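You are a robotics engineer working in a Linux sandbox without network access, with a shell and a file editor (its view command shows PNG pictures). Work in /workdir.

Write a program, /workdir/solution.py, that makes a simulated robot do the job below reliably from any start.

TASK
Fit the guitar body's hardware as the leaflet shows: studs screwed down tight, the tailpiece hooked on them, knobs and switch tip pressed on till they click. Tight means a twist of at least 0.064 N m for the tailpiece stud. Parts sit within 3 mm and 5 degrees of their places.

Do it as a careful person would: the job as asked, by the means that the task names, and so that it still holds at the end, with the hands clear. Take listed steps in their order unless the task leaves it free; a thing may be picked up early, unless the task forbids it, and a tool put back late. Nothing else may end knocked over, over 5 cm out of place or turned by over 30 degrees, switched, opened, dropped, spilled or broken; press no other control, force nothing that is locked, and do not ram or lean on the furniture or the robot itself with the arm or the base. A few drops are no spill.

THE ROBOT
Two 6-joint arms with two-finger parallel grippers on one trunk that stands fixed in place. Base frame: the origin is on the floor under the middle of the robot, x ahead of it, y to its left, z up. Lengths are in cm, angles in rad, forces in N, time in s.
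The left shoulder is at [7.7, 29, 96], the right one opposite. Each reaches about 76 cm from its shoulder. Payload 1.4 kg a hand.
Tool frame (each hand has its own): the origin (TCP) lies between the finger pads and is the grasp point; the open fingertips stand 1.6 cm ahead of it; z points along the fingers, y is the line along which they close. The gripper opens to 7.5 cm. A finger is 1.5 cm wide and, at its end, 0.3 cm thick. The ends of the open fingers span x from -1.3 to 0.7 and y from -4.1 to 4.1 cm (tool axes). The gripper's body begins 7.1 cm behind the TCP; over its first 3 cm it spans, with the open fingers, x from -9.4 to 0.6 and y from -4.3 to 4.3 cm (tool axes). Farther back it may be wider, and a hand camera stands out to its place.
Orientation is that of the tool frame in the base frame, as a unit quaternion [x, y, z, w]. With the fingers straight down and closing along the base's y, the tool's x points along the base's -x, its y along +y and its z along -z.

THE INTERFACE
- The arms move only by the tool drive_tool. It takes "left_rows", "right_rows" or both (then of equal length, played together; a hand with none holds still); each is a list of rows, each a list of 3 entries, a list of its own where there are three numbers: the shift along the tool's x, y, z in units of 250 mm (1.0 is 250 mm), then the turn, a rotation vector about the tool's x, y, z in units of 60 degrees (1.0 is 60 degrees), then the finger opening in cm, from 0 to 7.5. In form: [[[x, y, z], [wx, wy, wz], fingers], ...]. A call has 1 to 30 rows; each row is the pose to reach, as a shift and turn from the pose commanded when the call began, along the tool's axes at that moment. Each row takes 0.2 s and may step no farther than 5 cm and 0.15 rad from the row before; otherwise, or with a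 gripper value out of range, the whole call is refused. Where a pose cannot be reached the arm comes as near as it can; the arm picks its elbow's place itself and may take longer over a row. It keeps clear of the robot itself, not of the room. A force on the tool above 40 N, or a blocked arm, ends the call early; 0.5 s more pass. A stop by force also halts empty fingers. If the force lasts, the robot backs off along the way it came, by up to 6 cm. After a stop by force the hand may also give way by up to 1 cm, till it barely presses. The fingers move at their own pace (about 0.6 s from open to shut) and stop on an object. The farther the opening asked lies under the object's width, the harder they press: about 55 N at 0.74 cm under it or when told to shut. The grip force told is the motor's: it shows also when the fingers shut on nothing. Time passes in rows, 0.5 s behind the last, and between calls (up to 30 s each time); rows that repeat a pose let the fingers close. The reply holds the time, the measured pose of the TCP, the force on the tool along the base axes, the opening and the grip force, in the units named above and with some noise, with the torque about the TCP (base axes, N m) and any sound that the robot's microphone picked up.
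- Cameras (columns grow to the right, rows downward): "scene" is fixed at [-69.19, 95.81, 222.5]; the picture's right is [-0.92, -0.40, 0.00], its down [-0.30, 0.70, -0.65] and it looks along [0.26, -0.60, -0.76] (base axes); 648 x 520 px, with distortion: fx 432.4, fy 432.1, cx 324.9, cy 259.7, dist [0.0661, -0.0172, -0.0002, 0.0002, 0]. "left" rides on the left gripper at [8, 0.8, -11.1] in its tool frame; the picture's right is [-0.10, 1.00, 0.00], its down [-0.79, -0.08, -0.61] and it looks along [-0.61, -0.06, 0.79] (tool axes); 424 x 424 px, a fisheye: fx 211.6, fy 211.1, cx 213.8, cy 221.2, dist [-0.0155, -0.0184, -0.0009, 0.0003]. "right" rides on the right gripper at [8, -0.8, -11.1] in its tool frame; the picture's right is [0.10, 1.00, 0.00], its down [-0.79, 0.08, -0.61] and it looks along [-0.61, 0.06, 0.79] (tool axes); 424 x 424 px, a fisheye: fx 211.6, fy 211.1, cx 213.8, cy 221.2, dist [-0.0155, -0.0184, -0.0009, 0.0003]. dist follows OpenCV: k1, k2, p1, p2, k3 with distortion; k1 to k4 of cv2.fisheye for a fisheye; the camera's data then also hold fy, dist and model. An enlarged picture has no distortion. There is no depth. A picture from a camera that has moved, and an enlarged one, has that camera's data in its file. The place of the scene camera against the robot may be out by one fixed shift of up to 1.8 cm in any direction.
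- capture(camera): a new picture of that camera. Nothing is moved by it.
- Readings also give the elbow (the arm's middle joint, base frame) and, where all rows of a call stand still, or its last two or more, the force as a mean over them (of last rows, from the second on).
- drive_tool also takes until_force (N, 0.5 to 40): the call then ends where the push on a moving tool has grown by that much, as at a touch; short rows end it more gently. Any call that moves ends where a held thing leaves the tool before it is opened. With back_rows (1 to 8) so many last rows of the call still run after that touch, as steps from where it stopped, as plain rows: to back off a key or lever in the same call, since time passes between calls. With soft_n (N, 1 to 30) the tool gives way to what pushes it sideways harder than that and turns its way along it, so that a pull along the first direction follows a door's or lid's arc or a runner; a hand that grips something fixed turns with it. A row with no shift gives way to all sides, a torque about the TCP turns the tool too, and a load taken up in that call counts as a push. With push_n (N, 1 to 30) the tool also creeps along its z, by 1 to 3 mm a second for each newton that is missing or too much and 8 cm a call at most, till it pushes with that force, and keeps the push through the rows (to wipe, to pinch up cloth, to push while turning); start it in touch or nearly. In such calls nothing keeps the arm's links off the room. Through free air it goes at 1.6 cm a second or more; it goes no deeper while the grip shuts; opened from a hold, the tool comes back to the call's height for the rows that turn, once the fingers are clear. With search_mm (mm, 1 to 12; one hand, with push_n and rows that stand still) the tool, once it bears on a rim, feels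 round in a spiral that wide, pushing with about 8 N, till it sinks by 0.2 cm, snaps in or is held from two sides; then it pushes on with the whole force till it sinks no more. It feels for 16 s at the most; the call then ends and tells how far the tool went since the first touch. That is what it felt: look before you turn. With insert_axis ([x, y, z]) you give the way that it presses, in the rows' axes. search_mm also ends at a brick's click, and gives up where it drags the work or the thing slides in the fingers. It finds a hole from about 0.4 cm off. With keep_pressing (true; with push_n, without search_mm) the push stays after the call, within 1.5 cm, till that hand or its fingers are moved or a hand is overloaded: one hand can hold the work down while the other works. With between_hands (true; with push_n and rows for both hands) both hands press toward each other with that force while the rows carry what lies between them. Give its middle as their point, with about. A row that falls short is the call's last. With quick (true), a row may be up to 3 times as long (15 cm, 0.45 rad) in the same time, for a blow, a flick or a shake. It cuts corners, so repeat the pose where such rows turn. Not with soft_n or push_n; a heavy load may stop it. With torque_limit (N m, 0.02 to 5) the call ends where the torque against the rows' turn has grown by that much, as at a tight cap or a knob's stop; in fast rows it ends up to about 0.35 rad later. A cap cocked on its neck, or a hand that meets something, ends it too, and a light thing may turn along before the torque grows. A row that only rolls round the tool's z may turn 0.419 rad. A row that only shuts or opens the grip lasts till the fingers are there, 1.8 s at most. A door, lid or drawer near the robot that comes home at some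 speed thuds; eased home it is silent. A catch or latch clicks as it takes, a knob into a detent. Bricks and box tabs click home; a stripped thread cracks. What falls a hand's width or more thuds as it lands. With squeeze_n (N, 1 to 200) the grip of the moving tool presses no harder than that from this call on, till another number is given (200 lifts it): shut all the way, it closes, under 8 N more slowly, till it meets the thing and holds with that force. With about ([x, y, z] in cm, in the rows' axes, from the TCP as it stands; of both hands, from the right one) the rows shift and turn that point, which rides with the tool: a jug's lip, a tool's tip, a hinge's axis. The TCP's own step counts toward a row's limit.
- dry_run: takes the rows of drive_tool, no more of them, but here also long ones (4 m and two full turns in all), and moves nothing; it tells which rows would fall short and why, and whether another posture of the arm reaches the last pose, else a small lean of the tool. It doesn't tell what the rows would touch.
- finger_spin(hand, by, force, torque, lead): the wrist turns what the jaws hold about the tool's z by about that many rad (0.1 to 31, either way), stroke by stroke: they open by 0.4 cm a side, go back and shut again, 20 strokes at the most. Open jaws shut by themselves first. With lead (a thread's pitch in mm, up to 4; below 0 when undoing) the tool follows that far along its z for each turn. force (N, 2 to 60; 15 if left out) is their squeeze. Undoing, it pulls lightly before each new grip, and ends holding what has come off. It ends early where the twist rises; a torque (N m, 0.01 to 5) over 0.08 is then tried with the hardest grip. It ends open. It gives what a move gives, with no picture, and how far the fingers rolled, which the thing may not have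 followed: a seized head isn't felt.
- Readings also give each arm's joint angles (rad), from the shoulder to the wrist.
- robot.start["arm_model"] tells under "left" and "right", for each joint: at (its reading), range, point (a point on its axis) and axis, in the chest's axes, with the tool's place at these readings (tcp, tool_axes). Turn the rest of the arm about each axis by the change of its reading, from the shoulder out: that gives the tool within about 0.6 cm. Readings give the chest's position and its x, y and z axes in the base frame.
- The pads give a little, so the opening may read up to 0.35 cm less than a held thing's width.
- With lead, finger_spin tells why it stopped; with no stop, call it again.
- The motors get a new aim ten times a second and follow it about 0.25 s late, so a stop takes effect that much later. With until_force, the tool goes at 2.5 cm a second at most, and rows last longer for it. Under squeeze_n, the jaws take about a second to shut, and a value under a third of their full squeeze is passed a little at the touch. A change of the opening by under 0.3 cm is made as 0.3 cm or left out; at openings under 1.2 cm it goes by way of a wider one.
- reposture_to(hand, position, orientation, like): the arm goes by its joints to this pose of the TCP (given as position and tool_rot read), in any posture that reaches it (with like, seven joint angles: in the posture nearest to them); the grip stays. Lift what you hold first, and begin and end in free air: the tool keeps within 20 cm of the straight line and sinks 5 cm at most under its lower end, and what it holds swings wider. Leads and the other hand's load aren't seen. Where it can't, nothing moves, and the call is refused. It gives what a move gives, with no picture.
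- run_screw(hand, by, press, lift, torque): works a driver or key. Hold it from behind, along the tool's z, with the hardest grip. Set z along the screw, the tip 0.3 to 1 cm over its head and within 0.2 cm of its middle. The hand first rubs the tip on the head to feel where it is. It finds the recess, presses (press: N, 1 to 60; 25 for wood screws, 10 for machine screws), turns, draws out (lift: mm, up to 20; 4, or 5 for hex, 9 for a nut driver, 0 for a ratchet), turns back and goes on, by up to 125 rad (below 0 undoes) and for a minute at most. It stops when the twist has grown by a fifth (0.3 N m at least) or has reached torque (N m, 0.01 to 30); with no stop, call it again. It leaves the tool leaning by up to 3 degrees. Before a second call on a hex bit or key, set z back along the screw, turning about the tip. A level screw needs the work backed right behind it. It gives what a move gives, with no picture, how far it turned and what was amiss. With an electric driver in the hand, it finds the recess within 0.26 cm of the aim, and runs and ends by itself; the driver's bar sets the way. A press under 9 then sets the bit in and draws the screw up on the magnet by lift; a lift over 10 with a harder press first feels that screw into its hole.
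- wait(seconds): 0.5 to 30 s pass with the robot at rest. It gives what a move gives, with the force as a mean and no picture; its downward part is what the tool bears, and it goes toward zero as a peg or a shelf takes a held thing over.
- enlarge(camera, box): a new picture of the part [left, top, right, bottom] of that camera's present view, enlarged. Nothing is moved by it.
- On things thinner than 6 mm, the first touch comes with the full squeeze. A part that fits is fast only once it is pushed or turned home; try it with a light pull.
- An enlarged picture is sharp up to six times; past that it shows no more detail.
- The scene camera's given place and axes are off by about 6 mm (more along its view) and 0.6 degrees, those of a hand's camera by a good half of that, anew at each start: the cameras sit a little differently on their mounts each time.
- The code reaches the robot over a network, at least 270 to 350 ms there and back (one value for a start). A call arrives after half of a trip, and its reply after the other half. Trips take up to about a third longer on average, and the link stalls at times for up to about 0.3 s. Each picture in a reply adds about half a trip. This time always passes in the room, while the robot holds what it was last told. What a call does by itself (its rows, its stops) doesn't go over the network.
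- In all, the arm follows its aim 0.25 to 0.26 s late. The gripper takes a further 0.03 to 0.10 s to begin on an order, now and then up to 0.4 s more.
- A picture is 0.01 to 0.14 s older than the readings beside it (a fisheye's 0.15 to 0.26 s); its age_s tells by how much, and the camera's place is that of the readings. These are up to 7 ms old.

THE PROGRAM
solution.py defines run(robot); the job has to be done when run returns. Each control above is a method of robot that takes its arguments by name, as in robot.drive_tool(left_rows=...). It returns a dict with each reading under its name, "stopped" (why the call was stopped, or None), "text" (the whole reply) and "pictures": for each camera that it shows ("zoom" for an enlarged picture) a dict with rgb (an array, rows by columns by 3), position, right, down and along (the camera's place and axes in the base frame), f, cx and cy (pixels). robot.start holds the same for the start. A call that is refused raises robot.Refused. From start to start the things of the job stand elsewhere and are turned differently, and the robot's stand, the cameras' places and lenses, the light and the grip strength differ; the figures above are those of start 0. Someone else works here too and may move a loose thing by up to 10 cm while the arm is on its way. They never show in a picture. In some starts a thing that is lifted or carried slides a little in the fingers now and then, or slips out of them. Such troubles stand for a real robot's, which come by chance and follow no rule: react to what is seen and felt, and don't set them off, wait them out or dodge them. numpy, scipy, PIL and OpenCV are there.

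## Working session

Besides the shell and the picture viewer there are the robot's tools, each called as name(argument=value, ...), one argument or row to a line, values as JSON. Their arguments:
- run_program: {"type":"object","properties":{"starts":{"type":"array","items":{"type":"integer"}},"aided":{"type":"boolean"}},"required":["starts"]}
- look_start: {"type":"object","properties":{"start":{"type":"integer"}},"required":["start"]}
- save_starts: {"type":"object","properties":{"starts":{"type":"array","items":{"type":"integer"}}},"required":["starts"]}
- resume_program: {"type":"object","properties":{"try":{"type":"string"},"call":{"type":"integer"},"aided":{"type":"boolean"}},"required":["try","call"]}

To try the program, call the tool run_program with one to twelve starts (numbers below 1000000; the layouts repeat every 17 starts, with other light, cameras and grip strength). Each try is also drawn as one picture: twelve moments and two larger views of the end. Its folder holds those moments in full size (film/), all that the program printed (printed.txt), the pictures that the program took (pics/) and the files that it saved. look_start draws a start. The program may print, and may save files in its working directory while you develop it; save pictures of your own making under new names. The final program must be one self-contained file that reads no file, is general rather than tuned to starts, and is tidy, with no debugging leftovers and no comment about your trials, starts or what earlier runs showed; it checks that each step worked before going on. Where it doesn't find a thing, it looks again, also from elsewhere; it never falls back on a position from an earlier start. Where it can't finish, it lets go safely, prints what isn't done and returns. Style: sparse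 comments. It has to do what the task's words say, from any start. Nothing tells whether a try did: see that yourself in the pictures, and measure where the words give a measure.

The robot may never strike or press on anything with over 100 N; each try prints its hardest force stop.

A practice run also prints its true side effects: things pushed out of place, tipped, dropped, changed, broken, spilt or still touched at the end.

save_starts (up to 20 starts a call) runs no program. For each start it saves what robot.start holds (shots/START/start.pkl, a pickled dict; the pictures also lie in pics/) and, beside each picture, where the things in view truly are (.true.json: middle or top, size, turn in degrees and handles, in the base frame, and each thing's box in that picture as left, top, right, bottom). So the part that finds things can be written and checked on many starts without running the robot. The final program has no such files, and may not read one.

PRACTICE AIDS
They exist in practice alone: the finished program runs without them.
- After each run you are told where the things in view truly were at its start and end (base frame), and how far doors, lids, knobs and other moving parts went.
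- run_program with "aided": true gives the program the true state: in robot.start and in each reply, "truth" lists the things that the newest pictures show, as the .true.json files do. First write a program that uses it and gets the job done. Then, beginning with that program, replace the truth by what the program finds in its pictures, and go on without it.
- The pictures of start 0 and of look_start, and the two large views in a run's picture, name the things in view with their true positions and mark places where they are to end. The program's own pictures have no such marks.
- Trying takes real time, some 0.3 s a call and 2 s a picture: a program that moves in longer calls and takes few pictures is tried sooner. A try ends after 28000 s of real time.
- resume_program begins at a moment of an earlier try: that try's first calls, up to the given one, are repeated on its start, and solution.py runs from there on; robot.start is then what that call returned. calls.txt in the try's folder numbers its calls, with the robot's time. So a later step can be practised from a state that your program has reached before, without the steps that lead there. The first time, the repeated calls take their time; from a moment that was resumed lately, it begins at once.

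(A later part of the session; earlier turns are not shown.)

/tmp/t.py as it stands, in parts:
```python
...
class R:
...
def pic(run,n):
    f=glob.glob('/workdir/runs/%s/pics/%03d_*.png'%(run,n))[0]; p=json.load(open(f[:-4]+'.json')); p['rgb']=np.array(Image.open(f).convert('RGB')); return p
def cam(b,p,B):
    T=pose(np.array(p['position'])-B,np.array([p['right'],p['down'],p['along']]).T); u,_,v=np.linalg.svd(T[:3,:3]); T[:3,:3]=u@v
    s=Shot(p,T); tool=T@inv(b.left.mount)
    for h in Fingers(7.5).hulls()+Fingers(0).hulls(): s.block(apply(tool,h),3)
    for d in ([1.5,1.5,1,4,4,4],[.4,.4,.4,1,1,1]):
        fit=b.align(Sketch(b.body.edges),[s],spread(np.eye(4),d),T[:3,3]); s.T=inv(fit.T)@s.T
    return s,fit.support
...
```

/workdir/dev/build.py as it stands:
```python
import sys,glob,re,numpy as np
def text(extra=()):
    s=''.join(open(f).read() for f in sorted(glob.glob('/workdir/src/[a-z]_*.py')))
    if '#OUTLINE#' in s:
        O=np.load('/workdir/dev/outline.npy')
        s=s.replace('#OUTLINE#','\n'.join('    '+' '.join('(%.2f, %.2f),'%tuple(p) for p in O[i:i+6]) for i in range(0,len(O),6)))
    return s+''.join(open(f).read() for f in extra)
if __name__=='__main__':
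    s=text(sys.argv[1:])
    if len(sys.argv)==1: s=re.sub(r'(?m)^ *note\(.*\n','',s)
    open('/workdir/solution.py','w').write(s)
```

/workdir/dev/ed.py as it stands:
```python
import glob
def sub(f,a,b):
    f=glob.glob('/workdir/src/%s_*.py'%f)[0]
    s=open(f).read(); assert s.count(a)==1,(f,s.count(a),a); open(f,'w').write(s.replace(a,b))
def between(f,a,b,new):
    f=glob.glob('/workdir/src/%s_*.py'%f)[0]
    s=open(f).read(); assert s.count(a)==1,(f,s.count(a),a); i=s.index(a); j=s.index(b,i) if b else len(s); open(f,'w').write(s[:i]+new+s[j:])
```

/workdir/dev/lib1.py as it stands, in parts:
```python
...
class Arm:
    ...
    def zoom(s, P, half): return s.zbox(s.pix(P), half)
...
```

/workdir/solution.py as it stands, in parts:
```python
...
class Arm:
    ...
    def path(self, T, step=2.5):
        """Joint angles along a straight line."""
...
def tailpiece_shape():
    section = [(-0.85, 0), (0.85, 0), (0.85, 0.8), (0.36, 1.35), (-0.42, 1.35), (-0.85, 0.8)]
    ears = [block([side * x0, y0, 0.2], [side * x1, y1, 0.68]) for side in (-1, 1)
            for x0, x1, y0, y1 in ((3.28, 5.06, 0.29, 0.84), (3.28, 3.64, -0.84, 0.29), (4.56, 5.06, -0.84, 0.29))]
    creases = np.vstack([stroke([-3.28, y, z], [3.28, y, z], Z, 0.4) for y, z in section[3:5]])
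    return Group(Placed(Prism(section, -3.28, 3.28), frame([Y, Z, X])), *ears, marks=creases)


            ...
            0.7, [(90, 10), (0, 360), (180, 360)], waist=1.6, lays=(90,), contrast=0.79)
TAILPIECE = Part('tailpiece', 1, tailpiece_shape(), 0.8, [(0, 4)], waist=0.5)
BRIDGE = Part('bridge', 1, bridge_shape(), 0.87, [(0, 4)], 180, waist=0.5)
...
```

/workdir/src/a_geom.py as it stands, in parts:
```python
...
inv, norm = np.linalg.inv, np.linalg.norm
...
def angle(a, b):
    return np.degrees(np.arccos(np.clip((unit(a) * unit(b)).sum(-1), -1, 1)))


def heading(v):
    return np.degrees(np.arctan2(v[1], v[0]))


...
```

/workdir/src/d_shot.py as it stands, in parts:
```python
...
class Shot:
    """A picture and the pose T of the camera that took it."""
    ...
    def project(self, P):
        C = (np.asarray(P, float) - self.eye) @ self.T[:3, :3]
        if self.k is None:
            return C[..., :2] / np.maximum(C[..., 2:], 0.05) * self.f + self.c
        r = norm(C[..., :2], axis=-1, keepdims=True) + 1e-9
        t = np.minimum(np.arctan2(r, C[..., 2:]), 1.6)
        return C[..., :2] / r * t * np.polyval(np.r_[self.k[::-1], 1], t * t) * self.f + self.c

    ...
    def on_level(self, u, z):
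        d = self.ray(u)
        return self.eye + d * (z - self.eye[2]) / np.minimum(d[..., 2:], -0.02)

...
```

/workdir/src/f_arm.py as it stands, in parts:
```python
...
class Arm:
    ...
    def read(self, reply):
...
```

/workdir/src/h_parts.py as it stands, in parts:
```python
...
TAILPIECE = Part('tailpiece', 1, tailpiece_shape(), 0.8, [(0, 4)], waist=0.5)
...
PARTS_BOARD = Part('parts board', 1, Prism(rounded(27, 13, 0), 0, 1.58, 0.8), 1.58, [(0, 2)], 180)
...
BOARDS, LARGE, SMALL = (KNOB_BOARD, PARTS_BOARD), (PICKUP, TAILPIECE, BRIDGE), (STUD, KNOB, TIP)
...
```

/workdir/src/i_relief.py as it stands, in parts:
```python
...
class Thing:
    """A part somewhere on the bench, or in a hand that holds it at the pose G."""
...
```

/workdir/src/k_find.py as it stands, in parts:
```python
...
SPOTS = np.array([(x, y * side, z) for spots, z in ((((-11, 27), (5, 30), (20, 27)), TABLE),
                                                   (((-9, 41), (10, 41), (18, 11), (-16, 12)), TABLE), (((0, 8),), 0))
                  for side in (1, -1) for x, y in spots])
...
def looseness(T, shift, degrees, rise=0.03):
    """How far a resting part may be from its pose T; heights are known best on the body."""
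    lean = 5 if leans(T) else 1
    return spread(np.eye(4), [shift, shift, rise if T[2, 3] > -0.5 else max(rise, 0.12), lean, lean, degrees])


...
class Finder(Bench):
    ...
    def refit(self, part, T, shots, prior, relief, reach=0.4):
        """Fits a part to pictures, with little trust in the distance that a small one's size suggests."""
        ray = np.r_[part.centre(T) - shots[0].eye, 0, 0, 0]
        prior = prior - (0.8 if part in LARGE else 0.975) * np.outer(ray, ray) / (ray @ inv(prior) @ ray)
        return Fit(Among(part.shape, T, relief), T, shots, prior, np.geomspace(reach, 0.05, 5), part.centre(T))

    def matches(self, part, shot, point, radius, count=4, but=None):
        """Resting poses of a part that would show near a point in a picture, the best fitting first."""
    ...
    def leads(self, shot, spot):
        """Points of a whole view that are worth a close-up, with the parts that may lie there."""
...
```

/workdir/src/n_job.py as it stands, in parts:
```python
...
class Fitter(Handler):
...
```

View /tmp/m.png

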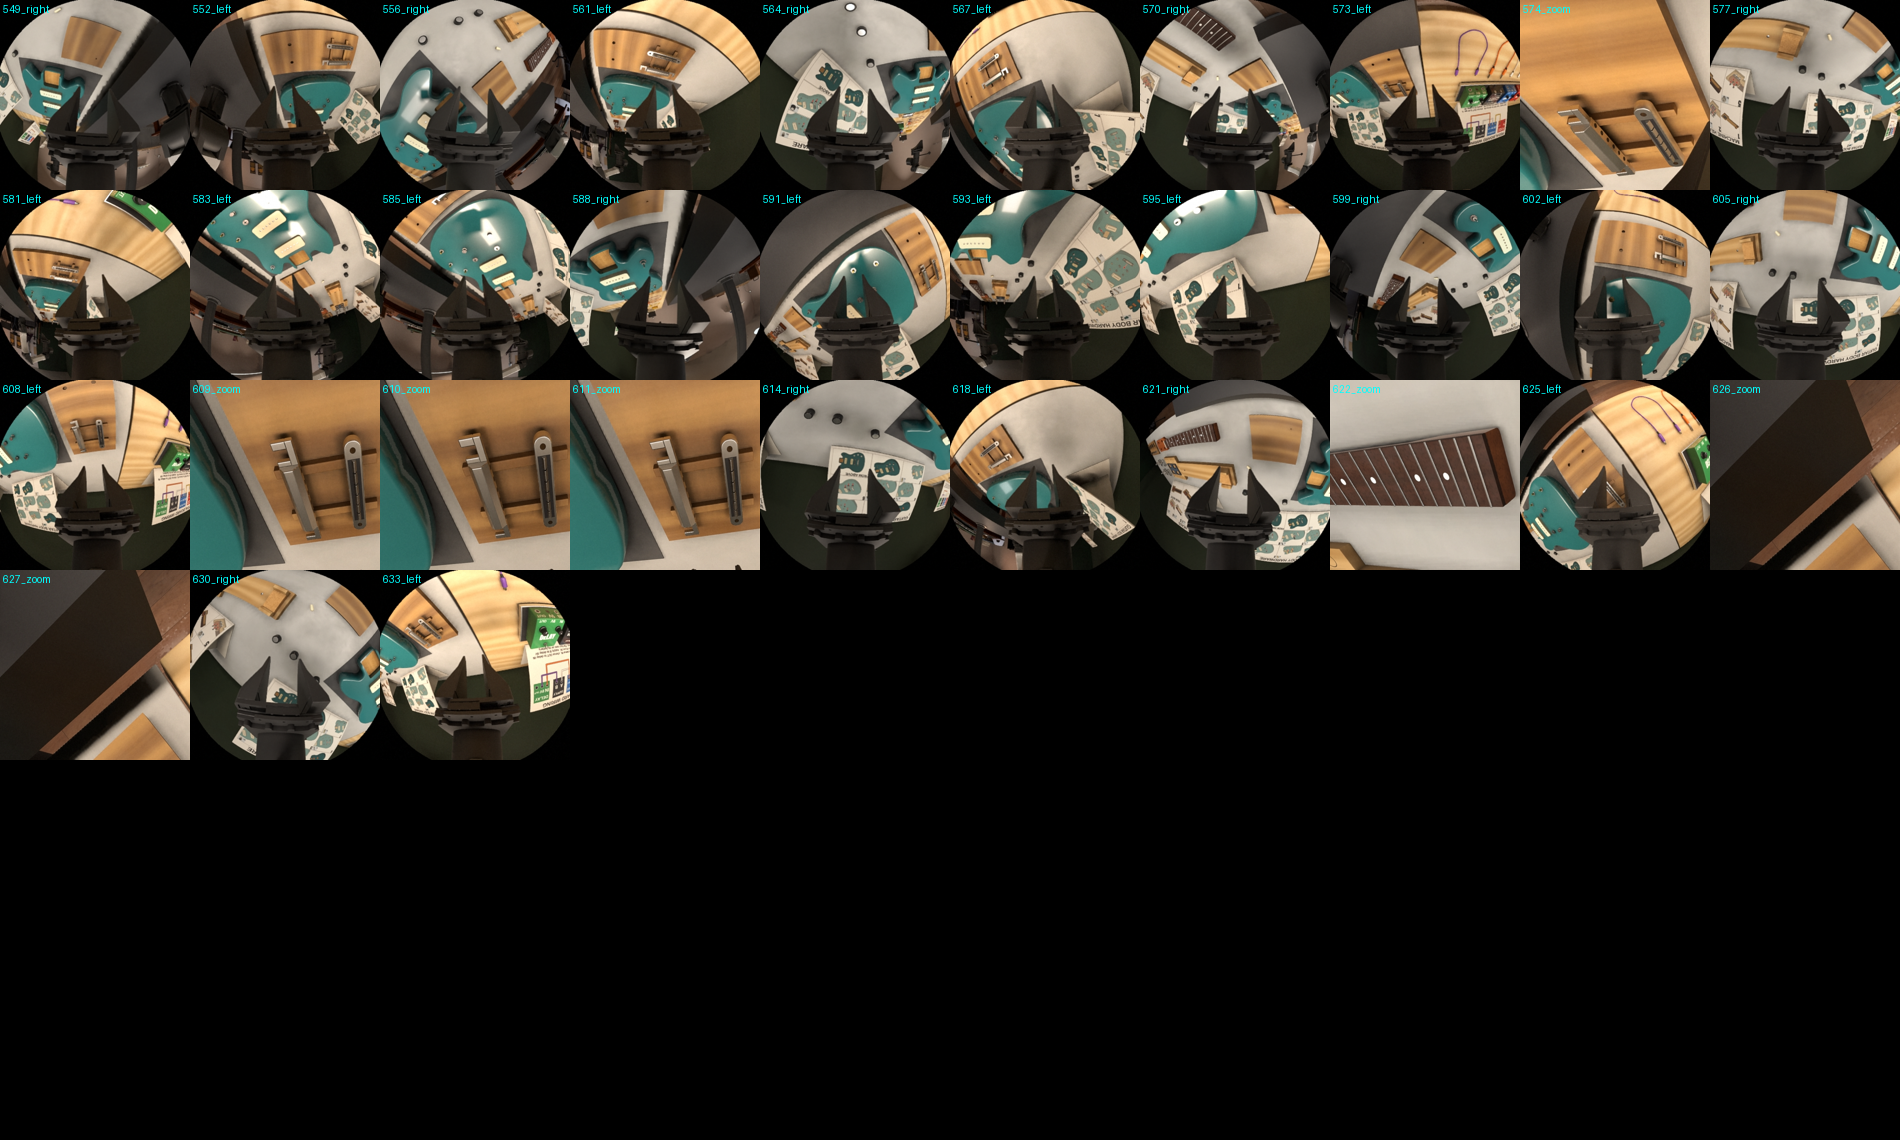

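View /tmp/m2.png

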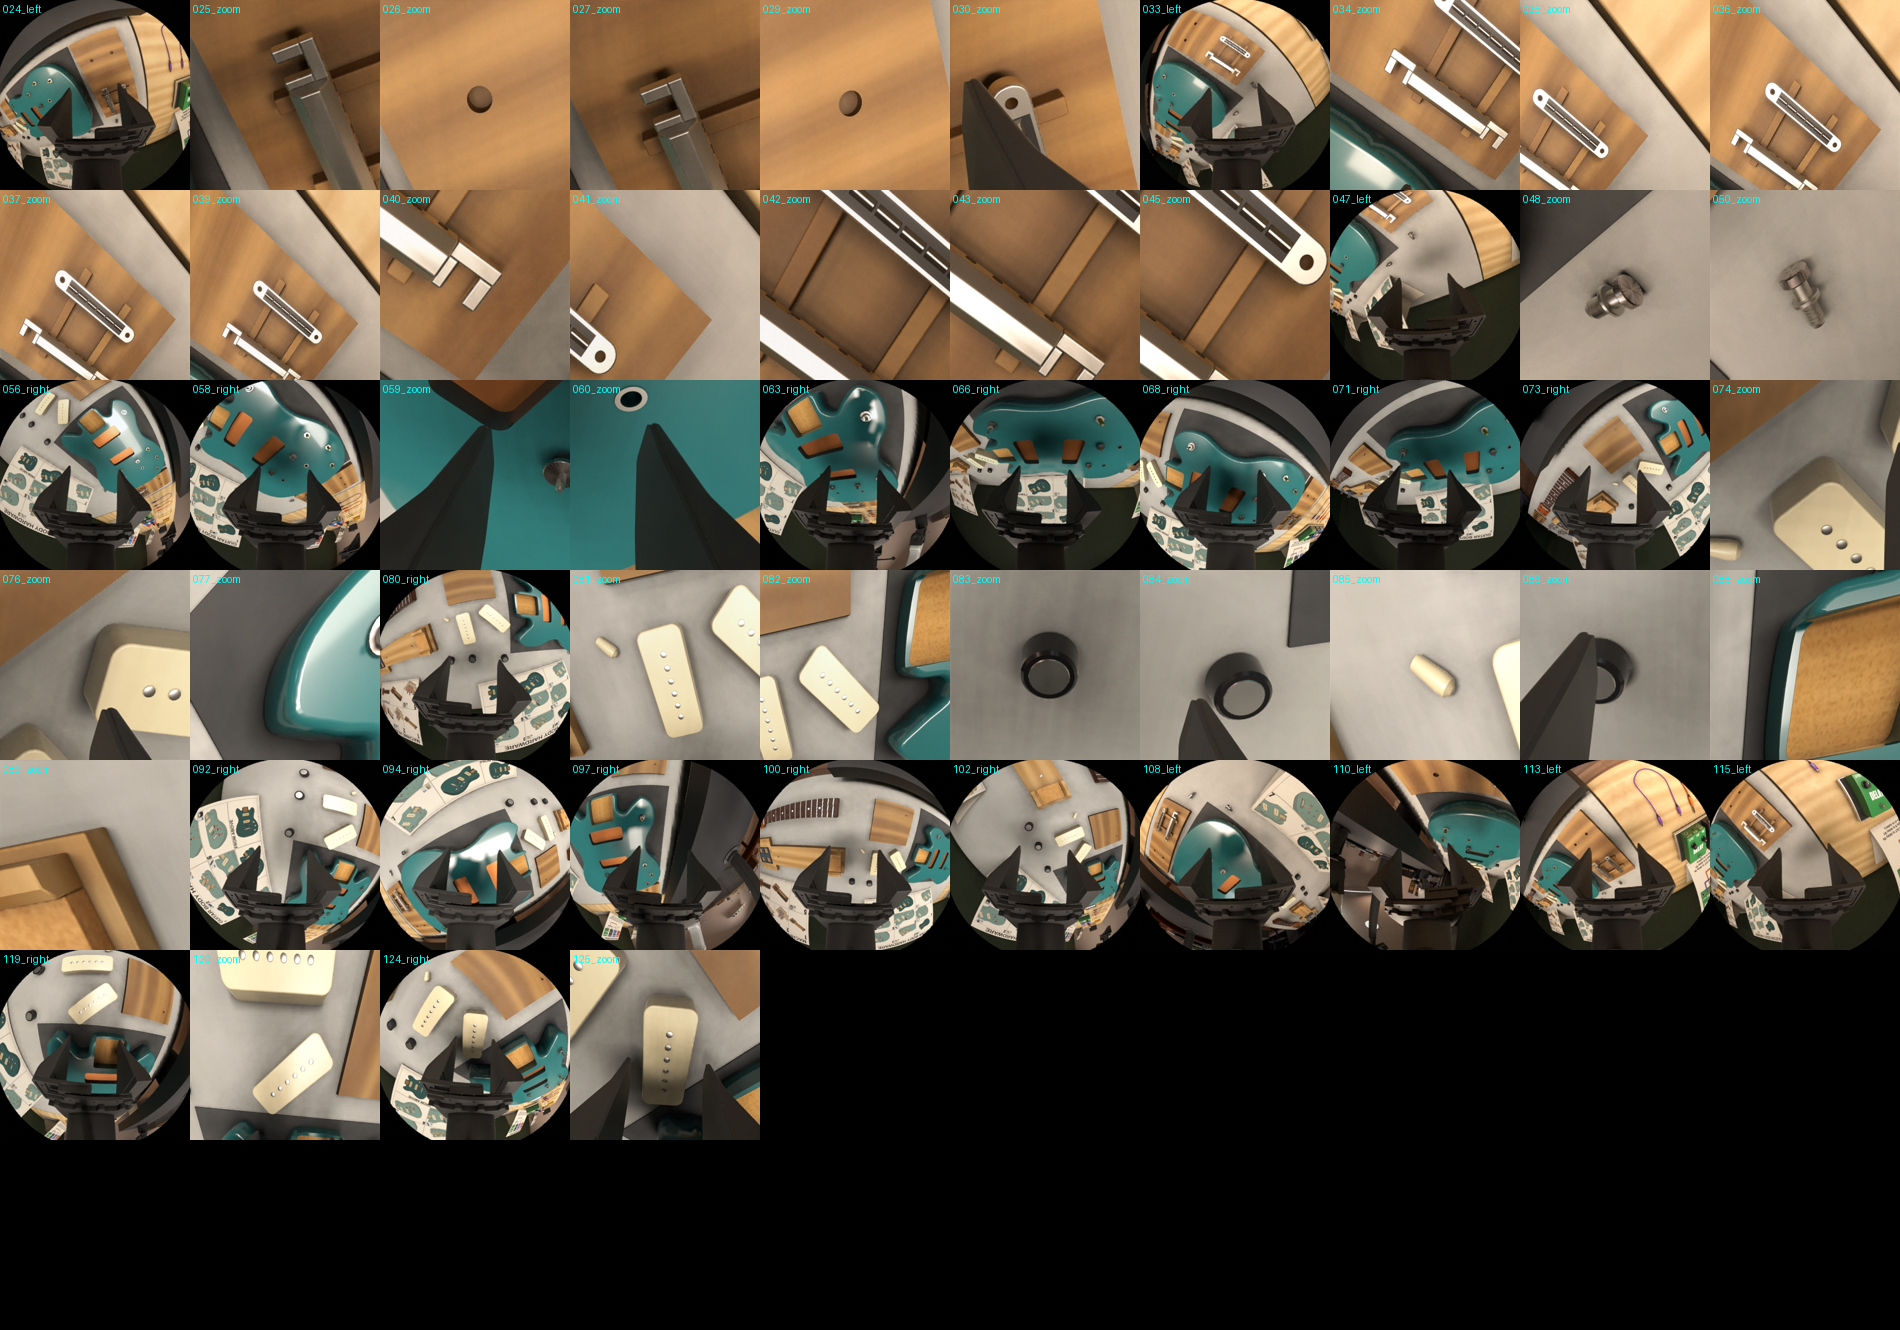

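```bash
cd /workdir; cat > /tmp/t5.py <<'E'
exec(open('/tmp/t.py').read().split("if __name__")[0])
b=Fitter(R()); run='085_start139'; B=np.array([34.5,3.05,78.4])
def centre(s,close):
    # the point of the whole view in the middle of the box
    c=close.size-1
    u=np.array([s.project(close.on_level(np.array(k),-2.4)) for k in ([0,c[1]/2],[c[0],c[1]/2],[c[0]/2,0],[c[0]/2,c[1]])])
    return s.on_level([u[:2,0].mean(),u[2:,1].mean()],-2.4)
for w,zs,spot in ((24,(25,26,27,29,30),SPOTS[0]),(33,(40,41,42,43,45),SPOTS[1])):
    s,sup=cam(b,pic(run,w),B); print('view',w,sup)
    for part in BOARDS:
        old=[t for t in b.things if t.part is part]
        f=b.matches(part,s,spot,13,4,*old); score,T=f[0]
        if score>max([.55]+[t.score for t in old]): b.things=[t for t in b.things if t not in old]+[Thing(part,T,score)]
    print([np.round(p,1) for p,parts in b.leads(s,spot) if parts is SMALL])
    for z in zs:
        close=Shot(pic(run,z),s.T); p=centre(s,close)
        out=[]
        for part in SMALL:
            sc,T=b.matches(part,close,p,1.4)[0]; out.append('%s %.2f %s'%(part.name[:4],sc,np.round(part.centre(T),1)) if sc>.3 else '')
        print(z,np.round(p,1),out)
for w in (552,561,567,602,618,633,108,113,115):
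    s,sup=cam(b,pic(run,w),B); print('view',w,'%.2f'%sup, 'board %.2f'%b.refit(PARTS_BOARD,b.things[0].T,[s],looseness(b.things[0].T,.3,1),b.ground,.8).support)
    for spot in SPOTS[[0,1,2,6,7,8,9]]:
        if norm(spot[:2]-[3.8,25.6])<16 and angle(spot-s.eye,s.T[:3,2])<35: print('   ',spot,[(round(float(x[0]),2),np.round(TAILPIECE.centre(x[1]),1),int(heading(x[1][:3,0]))) for x in b.matches(TAILPIECE,s,spot,13,3)[:2]])
E
python3 /tmp/t5.py
```

```text
view 24 0.6986453796217093
[array([-9.7, 24.9, -2.4]), array([ 0. , 25.2, -2.4]), array([-9.9, 30.5, -2.4]), array([ 0.5, 31.8, -2.2])]
25 [ 1.2 24.3 -2.4] ['', '', '']
26 [-9.8 24.8 -2.4] ['', '', '']
27 [-0.3 25.2 -2.4] ['stud 0.31 [ 0.3 25.  -2.3]', 'knob 0.31 [-0.4 25.4 -1.7]', '']
29 [-10.1  30.5  -2.4] ['', '', 'swit 0.47 [-10.2  30.3  -2. ]']
30 [ 0.5 32.  -2.4] ['stud 0.32 [-0.5 30.7 -1.7]', '', '']
view 33 0.6800298522058993
[array([ 7.3, 31.2, -2.2]), array([-0.2, 30.7, -2.2]), array([ 8.6, 25.4, -2.2]), array([-1.1, 25.1, -2.4]), array([ 7.7, 34.2, -2.2]), array([ 3.5, 28.2, -2.2]), array([ 5.9, 27.1, -2.2]), array([ 6. , 28.9, -2.2])]
40 [ 8.6 25.5 -2.4] ['stud 0.31 [ 7.8 25.4 -1.7]', '', '']
41 [ 7.7 34.5 -2.4] ['', '', 'swit 0.32 [ 9.3 34.9 -3.9]']
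42 [ 3.4 28.3 -2.4] ['', '', '']
43 [ 5.7 27.1 -2.4] ['', '', '']
45 [ 6.  28.9 -2.4] ['', '', '']
view 552 0.53 board 0.86
    [-11.   27.   -4.4] [(0.25, array([-18.8,  17.3,  -3.7]), 89), (0.24, array([-19.5,  34.3,  -3.7]), 93)]
view 561 0.48 board 0.45
    [ 5.  30.  -4.4] [(0.46, array([ 3.5, 24.7, -3.8]), -175), (0.46, array([ 3.9, 24.7, -3.8]), 4)]
view 567 0.86 board 0.75
view 602 0.93 board 0.84
    [-11.   27.   -4.4] [(0.25, array([-19.5,  31.2,  -3.7]), 89), (0.25, array([ 2.4, 31.6,  0.7]), 5)]
view 618 0.89 board 0.70
view 633 0.58 board 0.46
view 108 0.83 board 0.66
view 113 0.66 board 0.87
    [-11.   27.   -4.4] [(0.2, array([-18.9,  34.3,  -3.7]), -91)]
    [ 5.  30.  -4.4] [(0.0, array([0. , 0. , 0.7]), 0)]
view 115 0.45 board 0.50
    [ 5.  30.  -4.4] [(0.48, array([ 4.4, 26.3, -2.1]), 0), (0.44, array([ 4.4, 26.8, -1.5]), -176)]
```

```bash
cd /workdir/dev; cat > /tmp/p.py <<'E'
from ed import *
sub('h',"tailpiece_shape(), 0.8, [(0, 4)], waist=0.5)","tailpiece_shape(), 0.8, [(0, 4)], waist=0.5, contrast=0.92)")
E
PYTHONPATH=$PYTHONPATH:. python3 /tmp/p.py; cd ..; grep -n "contrast" src/*.py | cut -c1-150; python3 dev/build.py; python3 dev/lint.py; cp solution.py dev/final_v6.py; rm -rf dev/src_v6; cp -r src dev/src_v6; diff dev/final_v5.py dev/final_v6.py
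```

```text
src/h_parts.py:25:    def __init__(self, name, count, shape, brow, rests, period=360, waist=0.0, squeeze=30, lays=(0,), contrast=1.0):
src/h_parts.py:26:        self.name, self.count, self.shape, self.brow, self.contrast = name, count, shape, brow, contrast
src/h_parts.py:55:            0.7, [(90, 10), (0, 360), (180, 360)], waist=1.6, lays=(90,), contrast=0.79)
src/h_parts.py:56:TAILPIECE = Part('tailpiece', 1, tailpiece_shape(), 0.8, [(0, 4)], waist=0.5, contrast=0.92)
src/k_find.py:95:            score = fit.all_round(shot) / part.contrast - 0.15 * sunk - 0.1 * afloat - 0.3 * taken
src/k_find.py:115:                yield fit.all_round(shot) / part.contrast - 0.1 - unlike(part, U, shot), U
src/k_find.py:229:        stayed = fit.all_round(close) / part.contrast - discount, fit.T
src/k_find.py:260:                    found.append((fit.all_round(close) / part.contrast + 0.08 - unlike(part, fit.T, close), fit.T))
unused def run
938c938
< TAILPIECE = Part('tailpiece', 1, tailpiece_shape(), 0.8, [(0, 4)], waist=0.5)
---
> TAILPIECE = Part('tailpiece', 1, tailpiece_shape(), 0.8, [(0, 4)], waist=0.5, contrast=0.92)
948c948
< LANDMARKS = PICKUP, BRIDGE, KNOB
---
> LANDMARKS, RAILED = (PICKUP, BRIDGE, KNOB), (TAILPIECE, BRIDGE)
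987a988,990
>     if part in RAILED:
>         # Their many parallel edges match nearly as well a little to one side, or turned round.
>         best += [T @ pose(y * Y, turn(Z, yaw)) for T in best[:2] for y, yaw in ((-0.5, 0), (0.5, 0), (0, 180))]
1416d1418
<         railed = part in (TAILPIECE, BRIDGE)
1418c1420
<             for top in (z, RAILS) if railed and z == TABLE + PARTS_BOARD.brow else (z,):
---
>             for top in (z, RAILS) if part in RAILED and z == TABLE + PARTS_BOARD.brow else (z,):
1432c1434
<             elif railed and abs(under - TABLE - PARTS_BOARD.brow) < 0.1:
---
>             elif part in RAILED and abs(under - TABLE - PARTS_BOARD.brow) < 0.1:
1506c1508,1509
<             if self.known(point, parts[0]) or sum(norm(point - p) < 1 for p in self.duds) >= len(eyes):
---
>             duds = sum(part in parts and norm(point - p) < 1 for part, p in self.duds)
>             if duds >= len(eyes) or self.known(point, parts[0]):
1514c1517
<                 self.duds.append(point)
---
>                 self.duds.append((part, point))
2162c2165
<                 self.duds += [thing.centre] * 2
---
>                 self.duds += [(thing.part, thing.centre)] * 2
```

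run_program(
  starts=[156,138],
)

```text
start 156: the program ran to its end; ended at 1662 s after 890 calls; force stops 0; side effects: none; picture: runs/087_start156/film.png
truly, at the start (base frame, cm): soapbar pickup middle [38.5, -21.5, 75.1], turned -47.0 degrees; soapbar pickup middle [40.2, -29.3, 75.1], turned 94.0 degrees; tailpiece middle [38.4, 28.6, 77.0], turned -87.0 degrees; bridge middle [38.1, 33.9, 76.9], turned -87.0 degrees; tailpiece stud middle [49.9, 28.5, 74.6], turned -12.0 degrees; control knob middle [49.6, -36.4, 74.8], turned -123.0 degrees; control knob middle [50.2, -29.5, 74.8], turned 76.0 degrees; control knob middle [51.7, -19.1, 74.8], turned 104.0 degrees; switch tip middle [36.6, -34.2, 74.4], turned -30.0 degrees; guitar body middle [34.5, 3.0, 77.3], turned -90.0 degrees; parts board middle [31.7, 31.0, 75.1], turned -87.0 degrees; bass ukulele neck middle [24.0, -64.5, 75.4], turned -90.0 degrees; knob board middle [26.5, -26.5, 74.8], turned -90.0 degrees
truly, at the end (base frame, cm): soapbar pickup middle [34.5, -6.2, 78.3], turned -90.0 degrees; soapbar pickup middle [34.5, 2.6, 78.3], turned 90.0 degrees; tailpiece middle [34.5, 11.9, 79.1], turned -90.0 degrees; bridge middle [34.5, 7.2, 79.7], turned -90.0 degrees; tailpiece stud middle [30.4, 11.8, 78.6], turned 41.0 degrees; tailpiece stud middle [38.6, 11.8, 78.6], turned 80.0 degrees; control knob middle [25.3, 5.2, 79.5], turned -56.0 degrees; control knob middle [23.3, 10.4, 79.5], turned 141.0 degrees; control knob middle [24.9, 15.8, 79.5], turned 170.0 degrees; switch tip middle [25.5, -9.5, 80.1], turned 26.0 degrees; purple power lead middle [23.7, 57.5, 74.3]; bass ukulele neck middle [24.0, -64.5, 75.4], turned -90.0 degrees; parts board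 middle [31.7, 31.0, 75.1], turned -87.0 degrees; knob board middle [26.5, -26.5, 74.8], turned -90.0 degrees; pedalboard middle [46.9, 80.0, 78.1], turned -90.0 degrees
All the hardware is fitted.

start 138: the program ran to its end; ended at 2230 s after 1229 calls; force stops 0; side effects: none; picture: runs/087_start138/film.png
truly, at the start (base frame, cm): soapbar pickup middle [44.7, -28.7, 75.1], turned -94.0 degrees; soapbar pickup middle [48.0, -35.2, 75.1], turned -94.0 degrees; tailpiece middle [46.5, 24.1, 77.0], turned -90.0 degrees; bridge middle [46.5, 29.5, 76.9], turned -90.0 degrees; tailpiece stud middle [22.8, 22.2, 74.6], turned 99.0 degrees; control knob middle [21.6, -37.1, 74.8], turned -108.0 degrees; control knob middle [21.5, -28.2, 74.8], turned 9.0 degrees; control knob middle [37.3, -45.7, 74.8], turned 35.0 degrees; knob board middle [31.5, -31.5, 74.8], turned -90.0 degrees; guitar body middle [39.5, -2.0, 77.3], turned -90.0 degrees; parts board middle [40.0, 27.0, 75.1], turned -90.0 degrees; leaflet middle [71.6, -6.6, 87.3], turned -92.0 degrees
truly, at the end (base frame, cm): soapbar pickup middle [39.6, -11.1, 78.3], turned -91.0 degrees; soapbar pickup middle [39.7, -2.4, 78.3], turned -91.0 degrees; tailpiece middle [39.8, 7.0, 79.1], turned -90.0 degrees; bridge middle [39.7, 2.3, 79.7], turned -90.0 degrees; tailpiece stud middle [43.9, 6.8, 78.6], turned 98.0 degrees; tailpiece stud middle [35.7, 6.9, 78.6], turned 4.0 degrees; control knob middle [28.6, 5.6, 79.5], turned -94.0 degrees; control knob middle [30.5, 0.4, 79.5], turned 8.0 degrees; control knob middle [30.2, 11.0, 79.5], turned 61.0 degrees; switch tip middle [30.6, -14.3, 80.1], turned -48.0 degrees; purple power lead middle [28.7, 52.5, 74.3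]; purple power plug middle [38.5, 48.5, 74.6], turned -90.0 degrees; purple power plug middle [38.5, 56.5, 74.6], turned -90.0 degrees; bass ukulele neck middle [29.0, -69.5, 75.4], turned -90.0 degrees; knob board middle [31.5, -31.5, 74.8], turned -90.0 degrees; parts board middle [40.0, 27.0, 75.1], turned -90.0 degrees
Trying again: the stud did not go in
Trying again: the stud did not go in
All the hardware is fitted.
```

```bash
cd /workdir; uptime; cat runs/087_start138/printed.txt; ls runs/087_start138/film | head -20
```

```text
 11:49:11 up 22:17,  0 users,  load average: 0.01, 0.04, 0.07
Trying again: the stud did not go in
Trying again: the stud did not go in
All the hardware is fitted.
00_0s.png
01_57s.png
02_107s.png
03_216s.png
04_337s.png
05_519s.png
06_713s.png
07_880s.png
08_1087s.png
09_1485s.png
10_1826s.png
11_2230s.png
```

View /workdir/runs/087_start138/film.png

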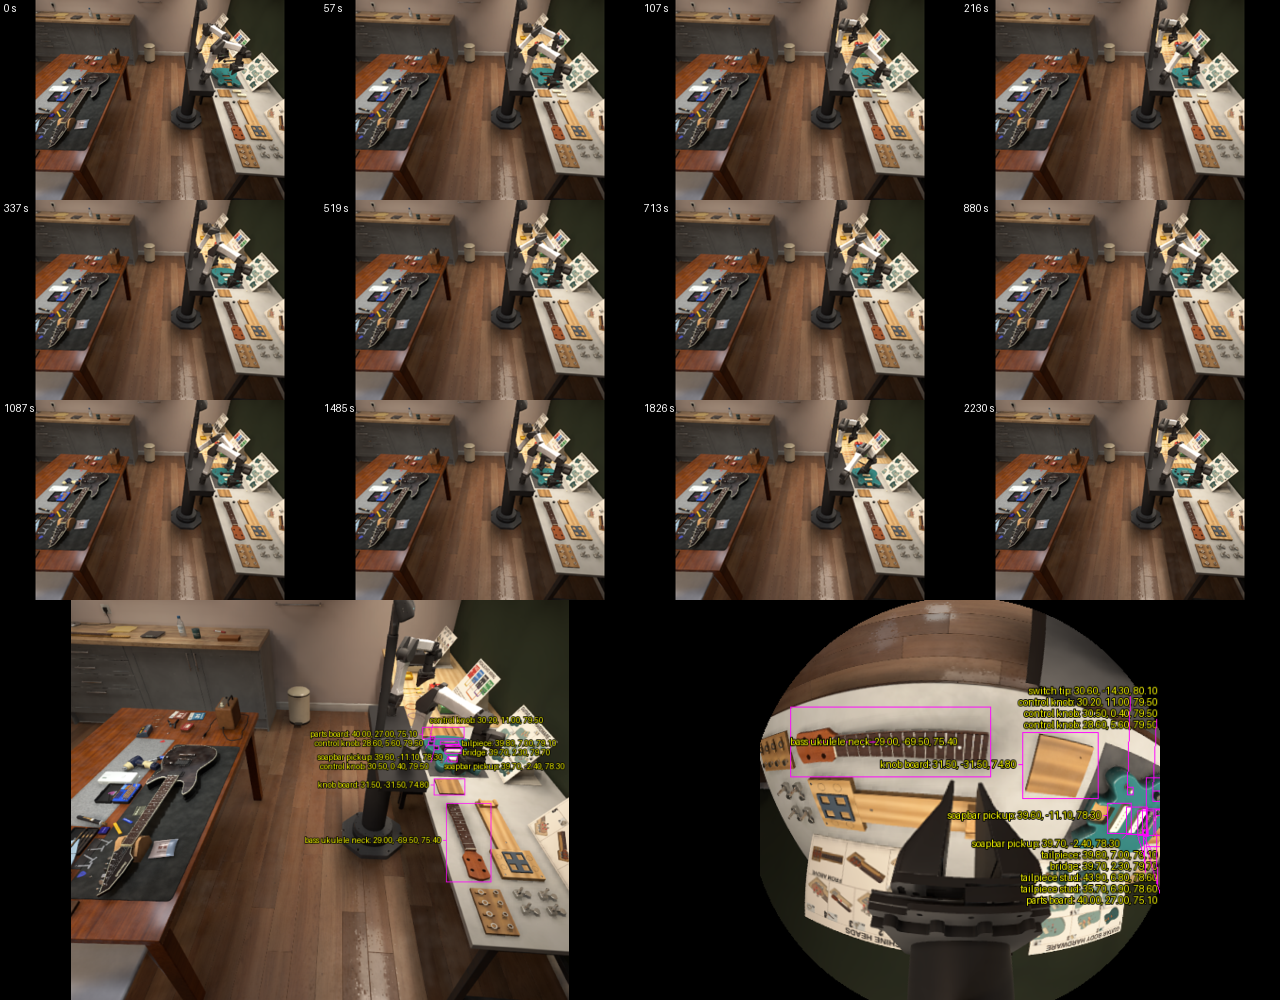

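```bash
cd /workdir; cat > /tmp/t9.py <<'E'
import glob,os
from PIL import Image,ImageDraw
fs={int(os.path.basename(f).split('_')[0]):f for f in glob.glob('/workdir/runs/087_start138/pics/*zoom.png')}
print(len(fs),max(fs))
ns=[n for n in sorted(fs) if 230<=n<=900][:96]
S=160
W=Image.new('RGB',(S*12,S*8)); d=ImageDraw.Draw(W)
for i,n in enumerate(ns):
    W.paste(Image.open(fs[n]).convert('RGB').resize((S,S)),(S*(i%12),S*(i//12))); d.text((S*(i%12)+3,S*(i//12)+3),str(n),fill=(255,255,0))
W.save('/tmp/m.png')
E
python3 /tmp/t9.py; cmp solution.py dev/final_v6.py && echo same; grep -n "#" solution.py | cut -c1-140; grep -nE "open\(|pickle|truth|note\(|imwrite|\.save" solution.py; wc -l solution.py
```

```text
168 1299
same
28:# ---------------------------------------------------------------- geometry
108:# ---------------------------------------------------------------- shapes
109:# edges(eye) gives the visible edge samples of a shape as an array of (point, tangent, outward).
236:# ---------------------------------------------------------------- the guitar body
309:# ---------------------------------------------------------------- pictures
472:# ---------------------------------------------------------------- kinematics
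475:STIFFNESS = np.array([120, 120, 120, 10, 10, 10])    # N m / rad
635:# ---------------------------------------------------------------- arms
637:SLACK = np.array([6, 25, 14, 13, 13, 13]) / 1000     # half of each joint's dead band
638:SAG = np.array([0, -4, -1, -1, 0, 0]) / 1000         # its middle
851:# ---------------------------------------------------------------- finding the body
883:# ---------------------------------------------------------------- the parts
884:# A part's frame has its origin in the middle of the end that goes down, and z up as fitted.
989:        # Their many parallel edges match nearly as well a little to one side, or turned round.
1008:# ---------------------------------------------------------------- room to move
1345:# ---------------------------------------------------------------- finding the parts
1612:# ---------------------------------------------------------------- choosing holds
1614:CLICKS = {KNOB: 31, TIP: 25}    # the hardest push (N) to snap a part on
1745:# ---------------------------------------------------------------- handling
1748:# The height at which a part meets its fitting, how far it must sink to be in, and how far it sinks freely.
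2061:# ---------------------------------------------------------------- the job
2219 solution.py
```

View /tmp/m.png

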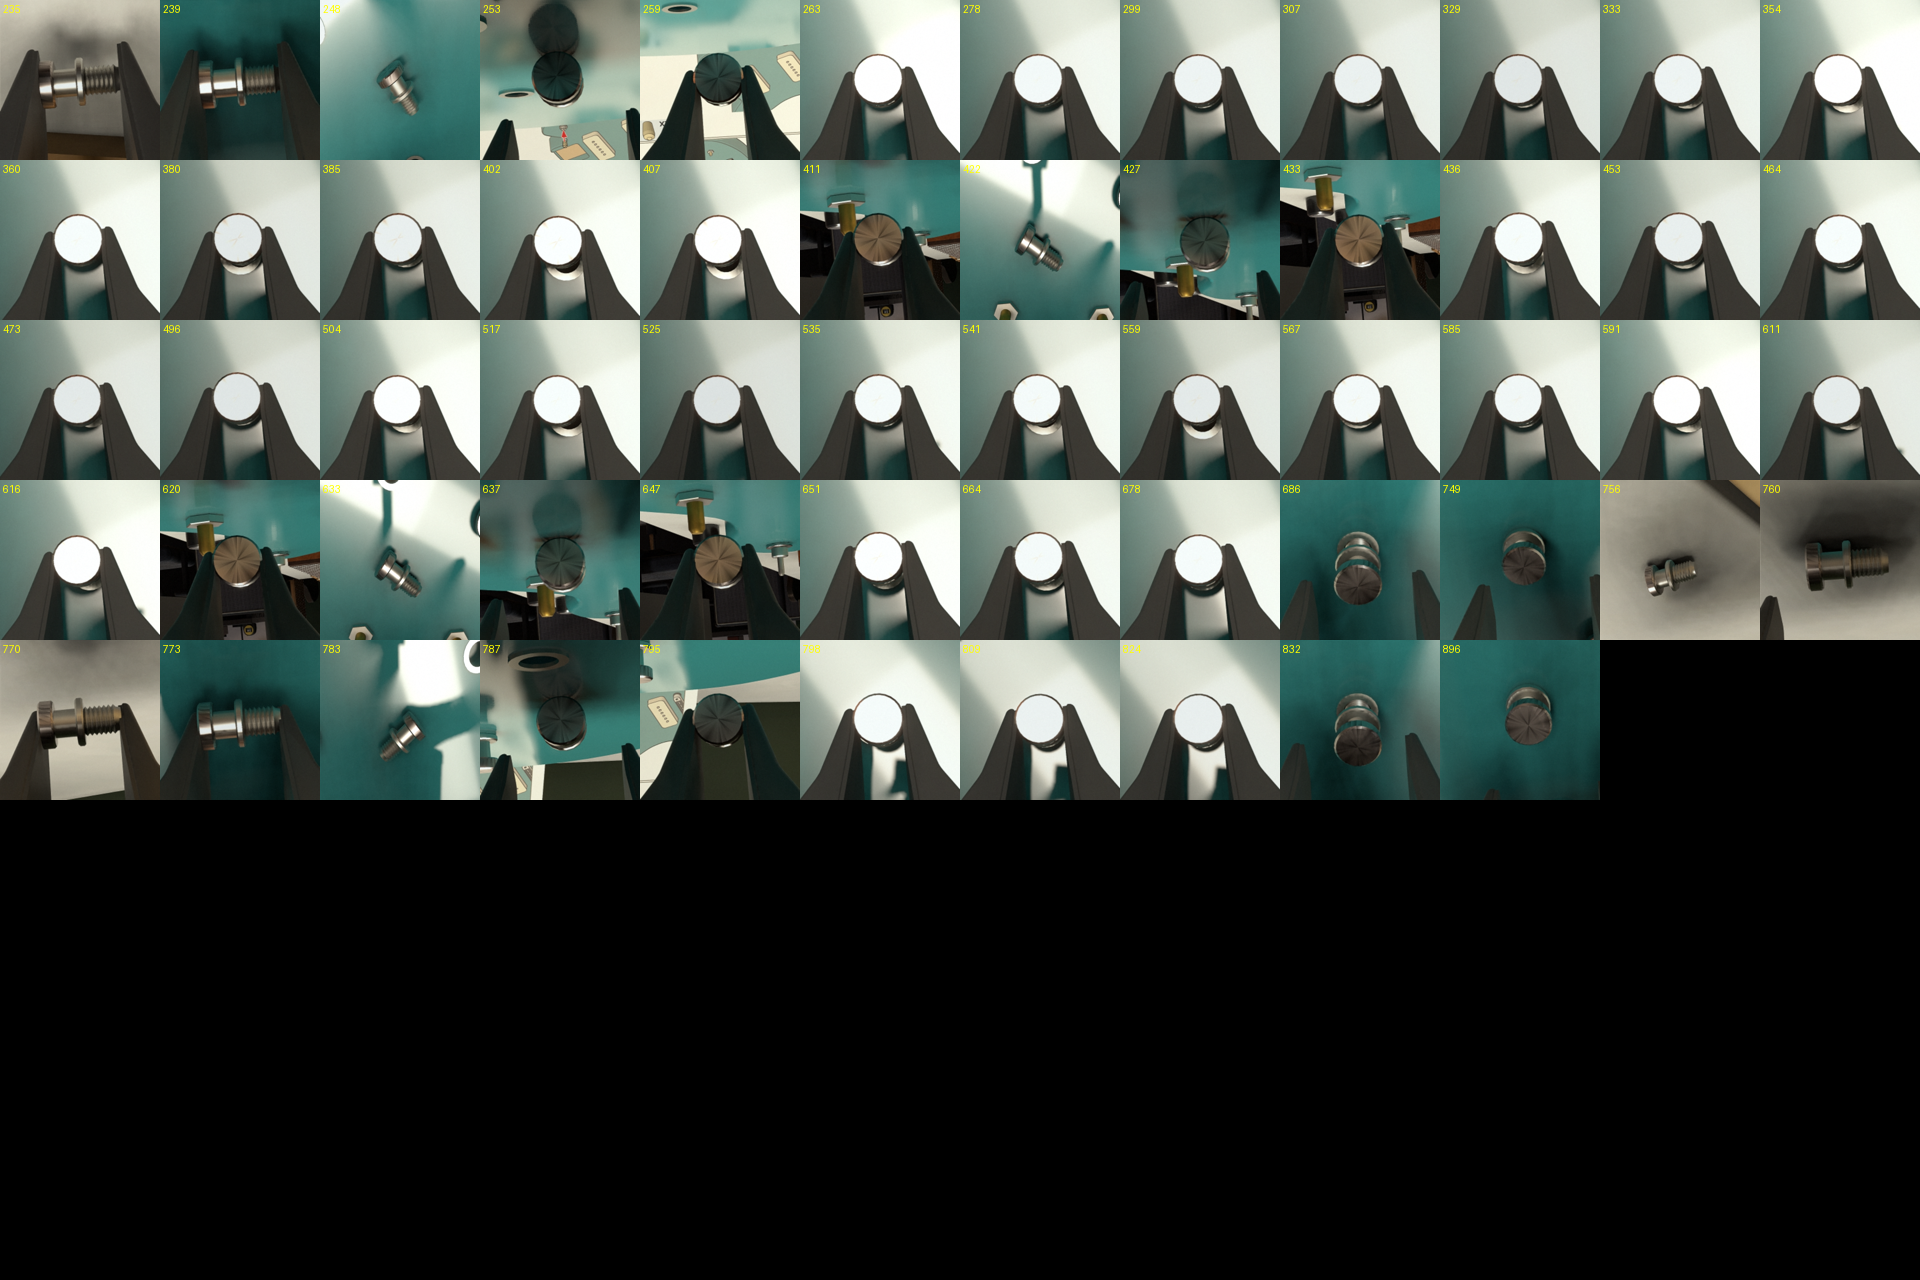

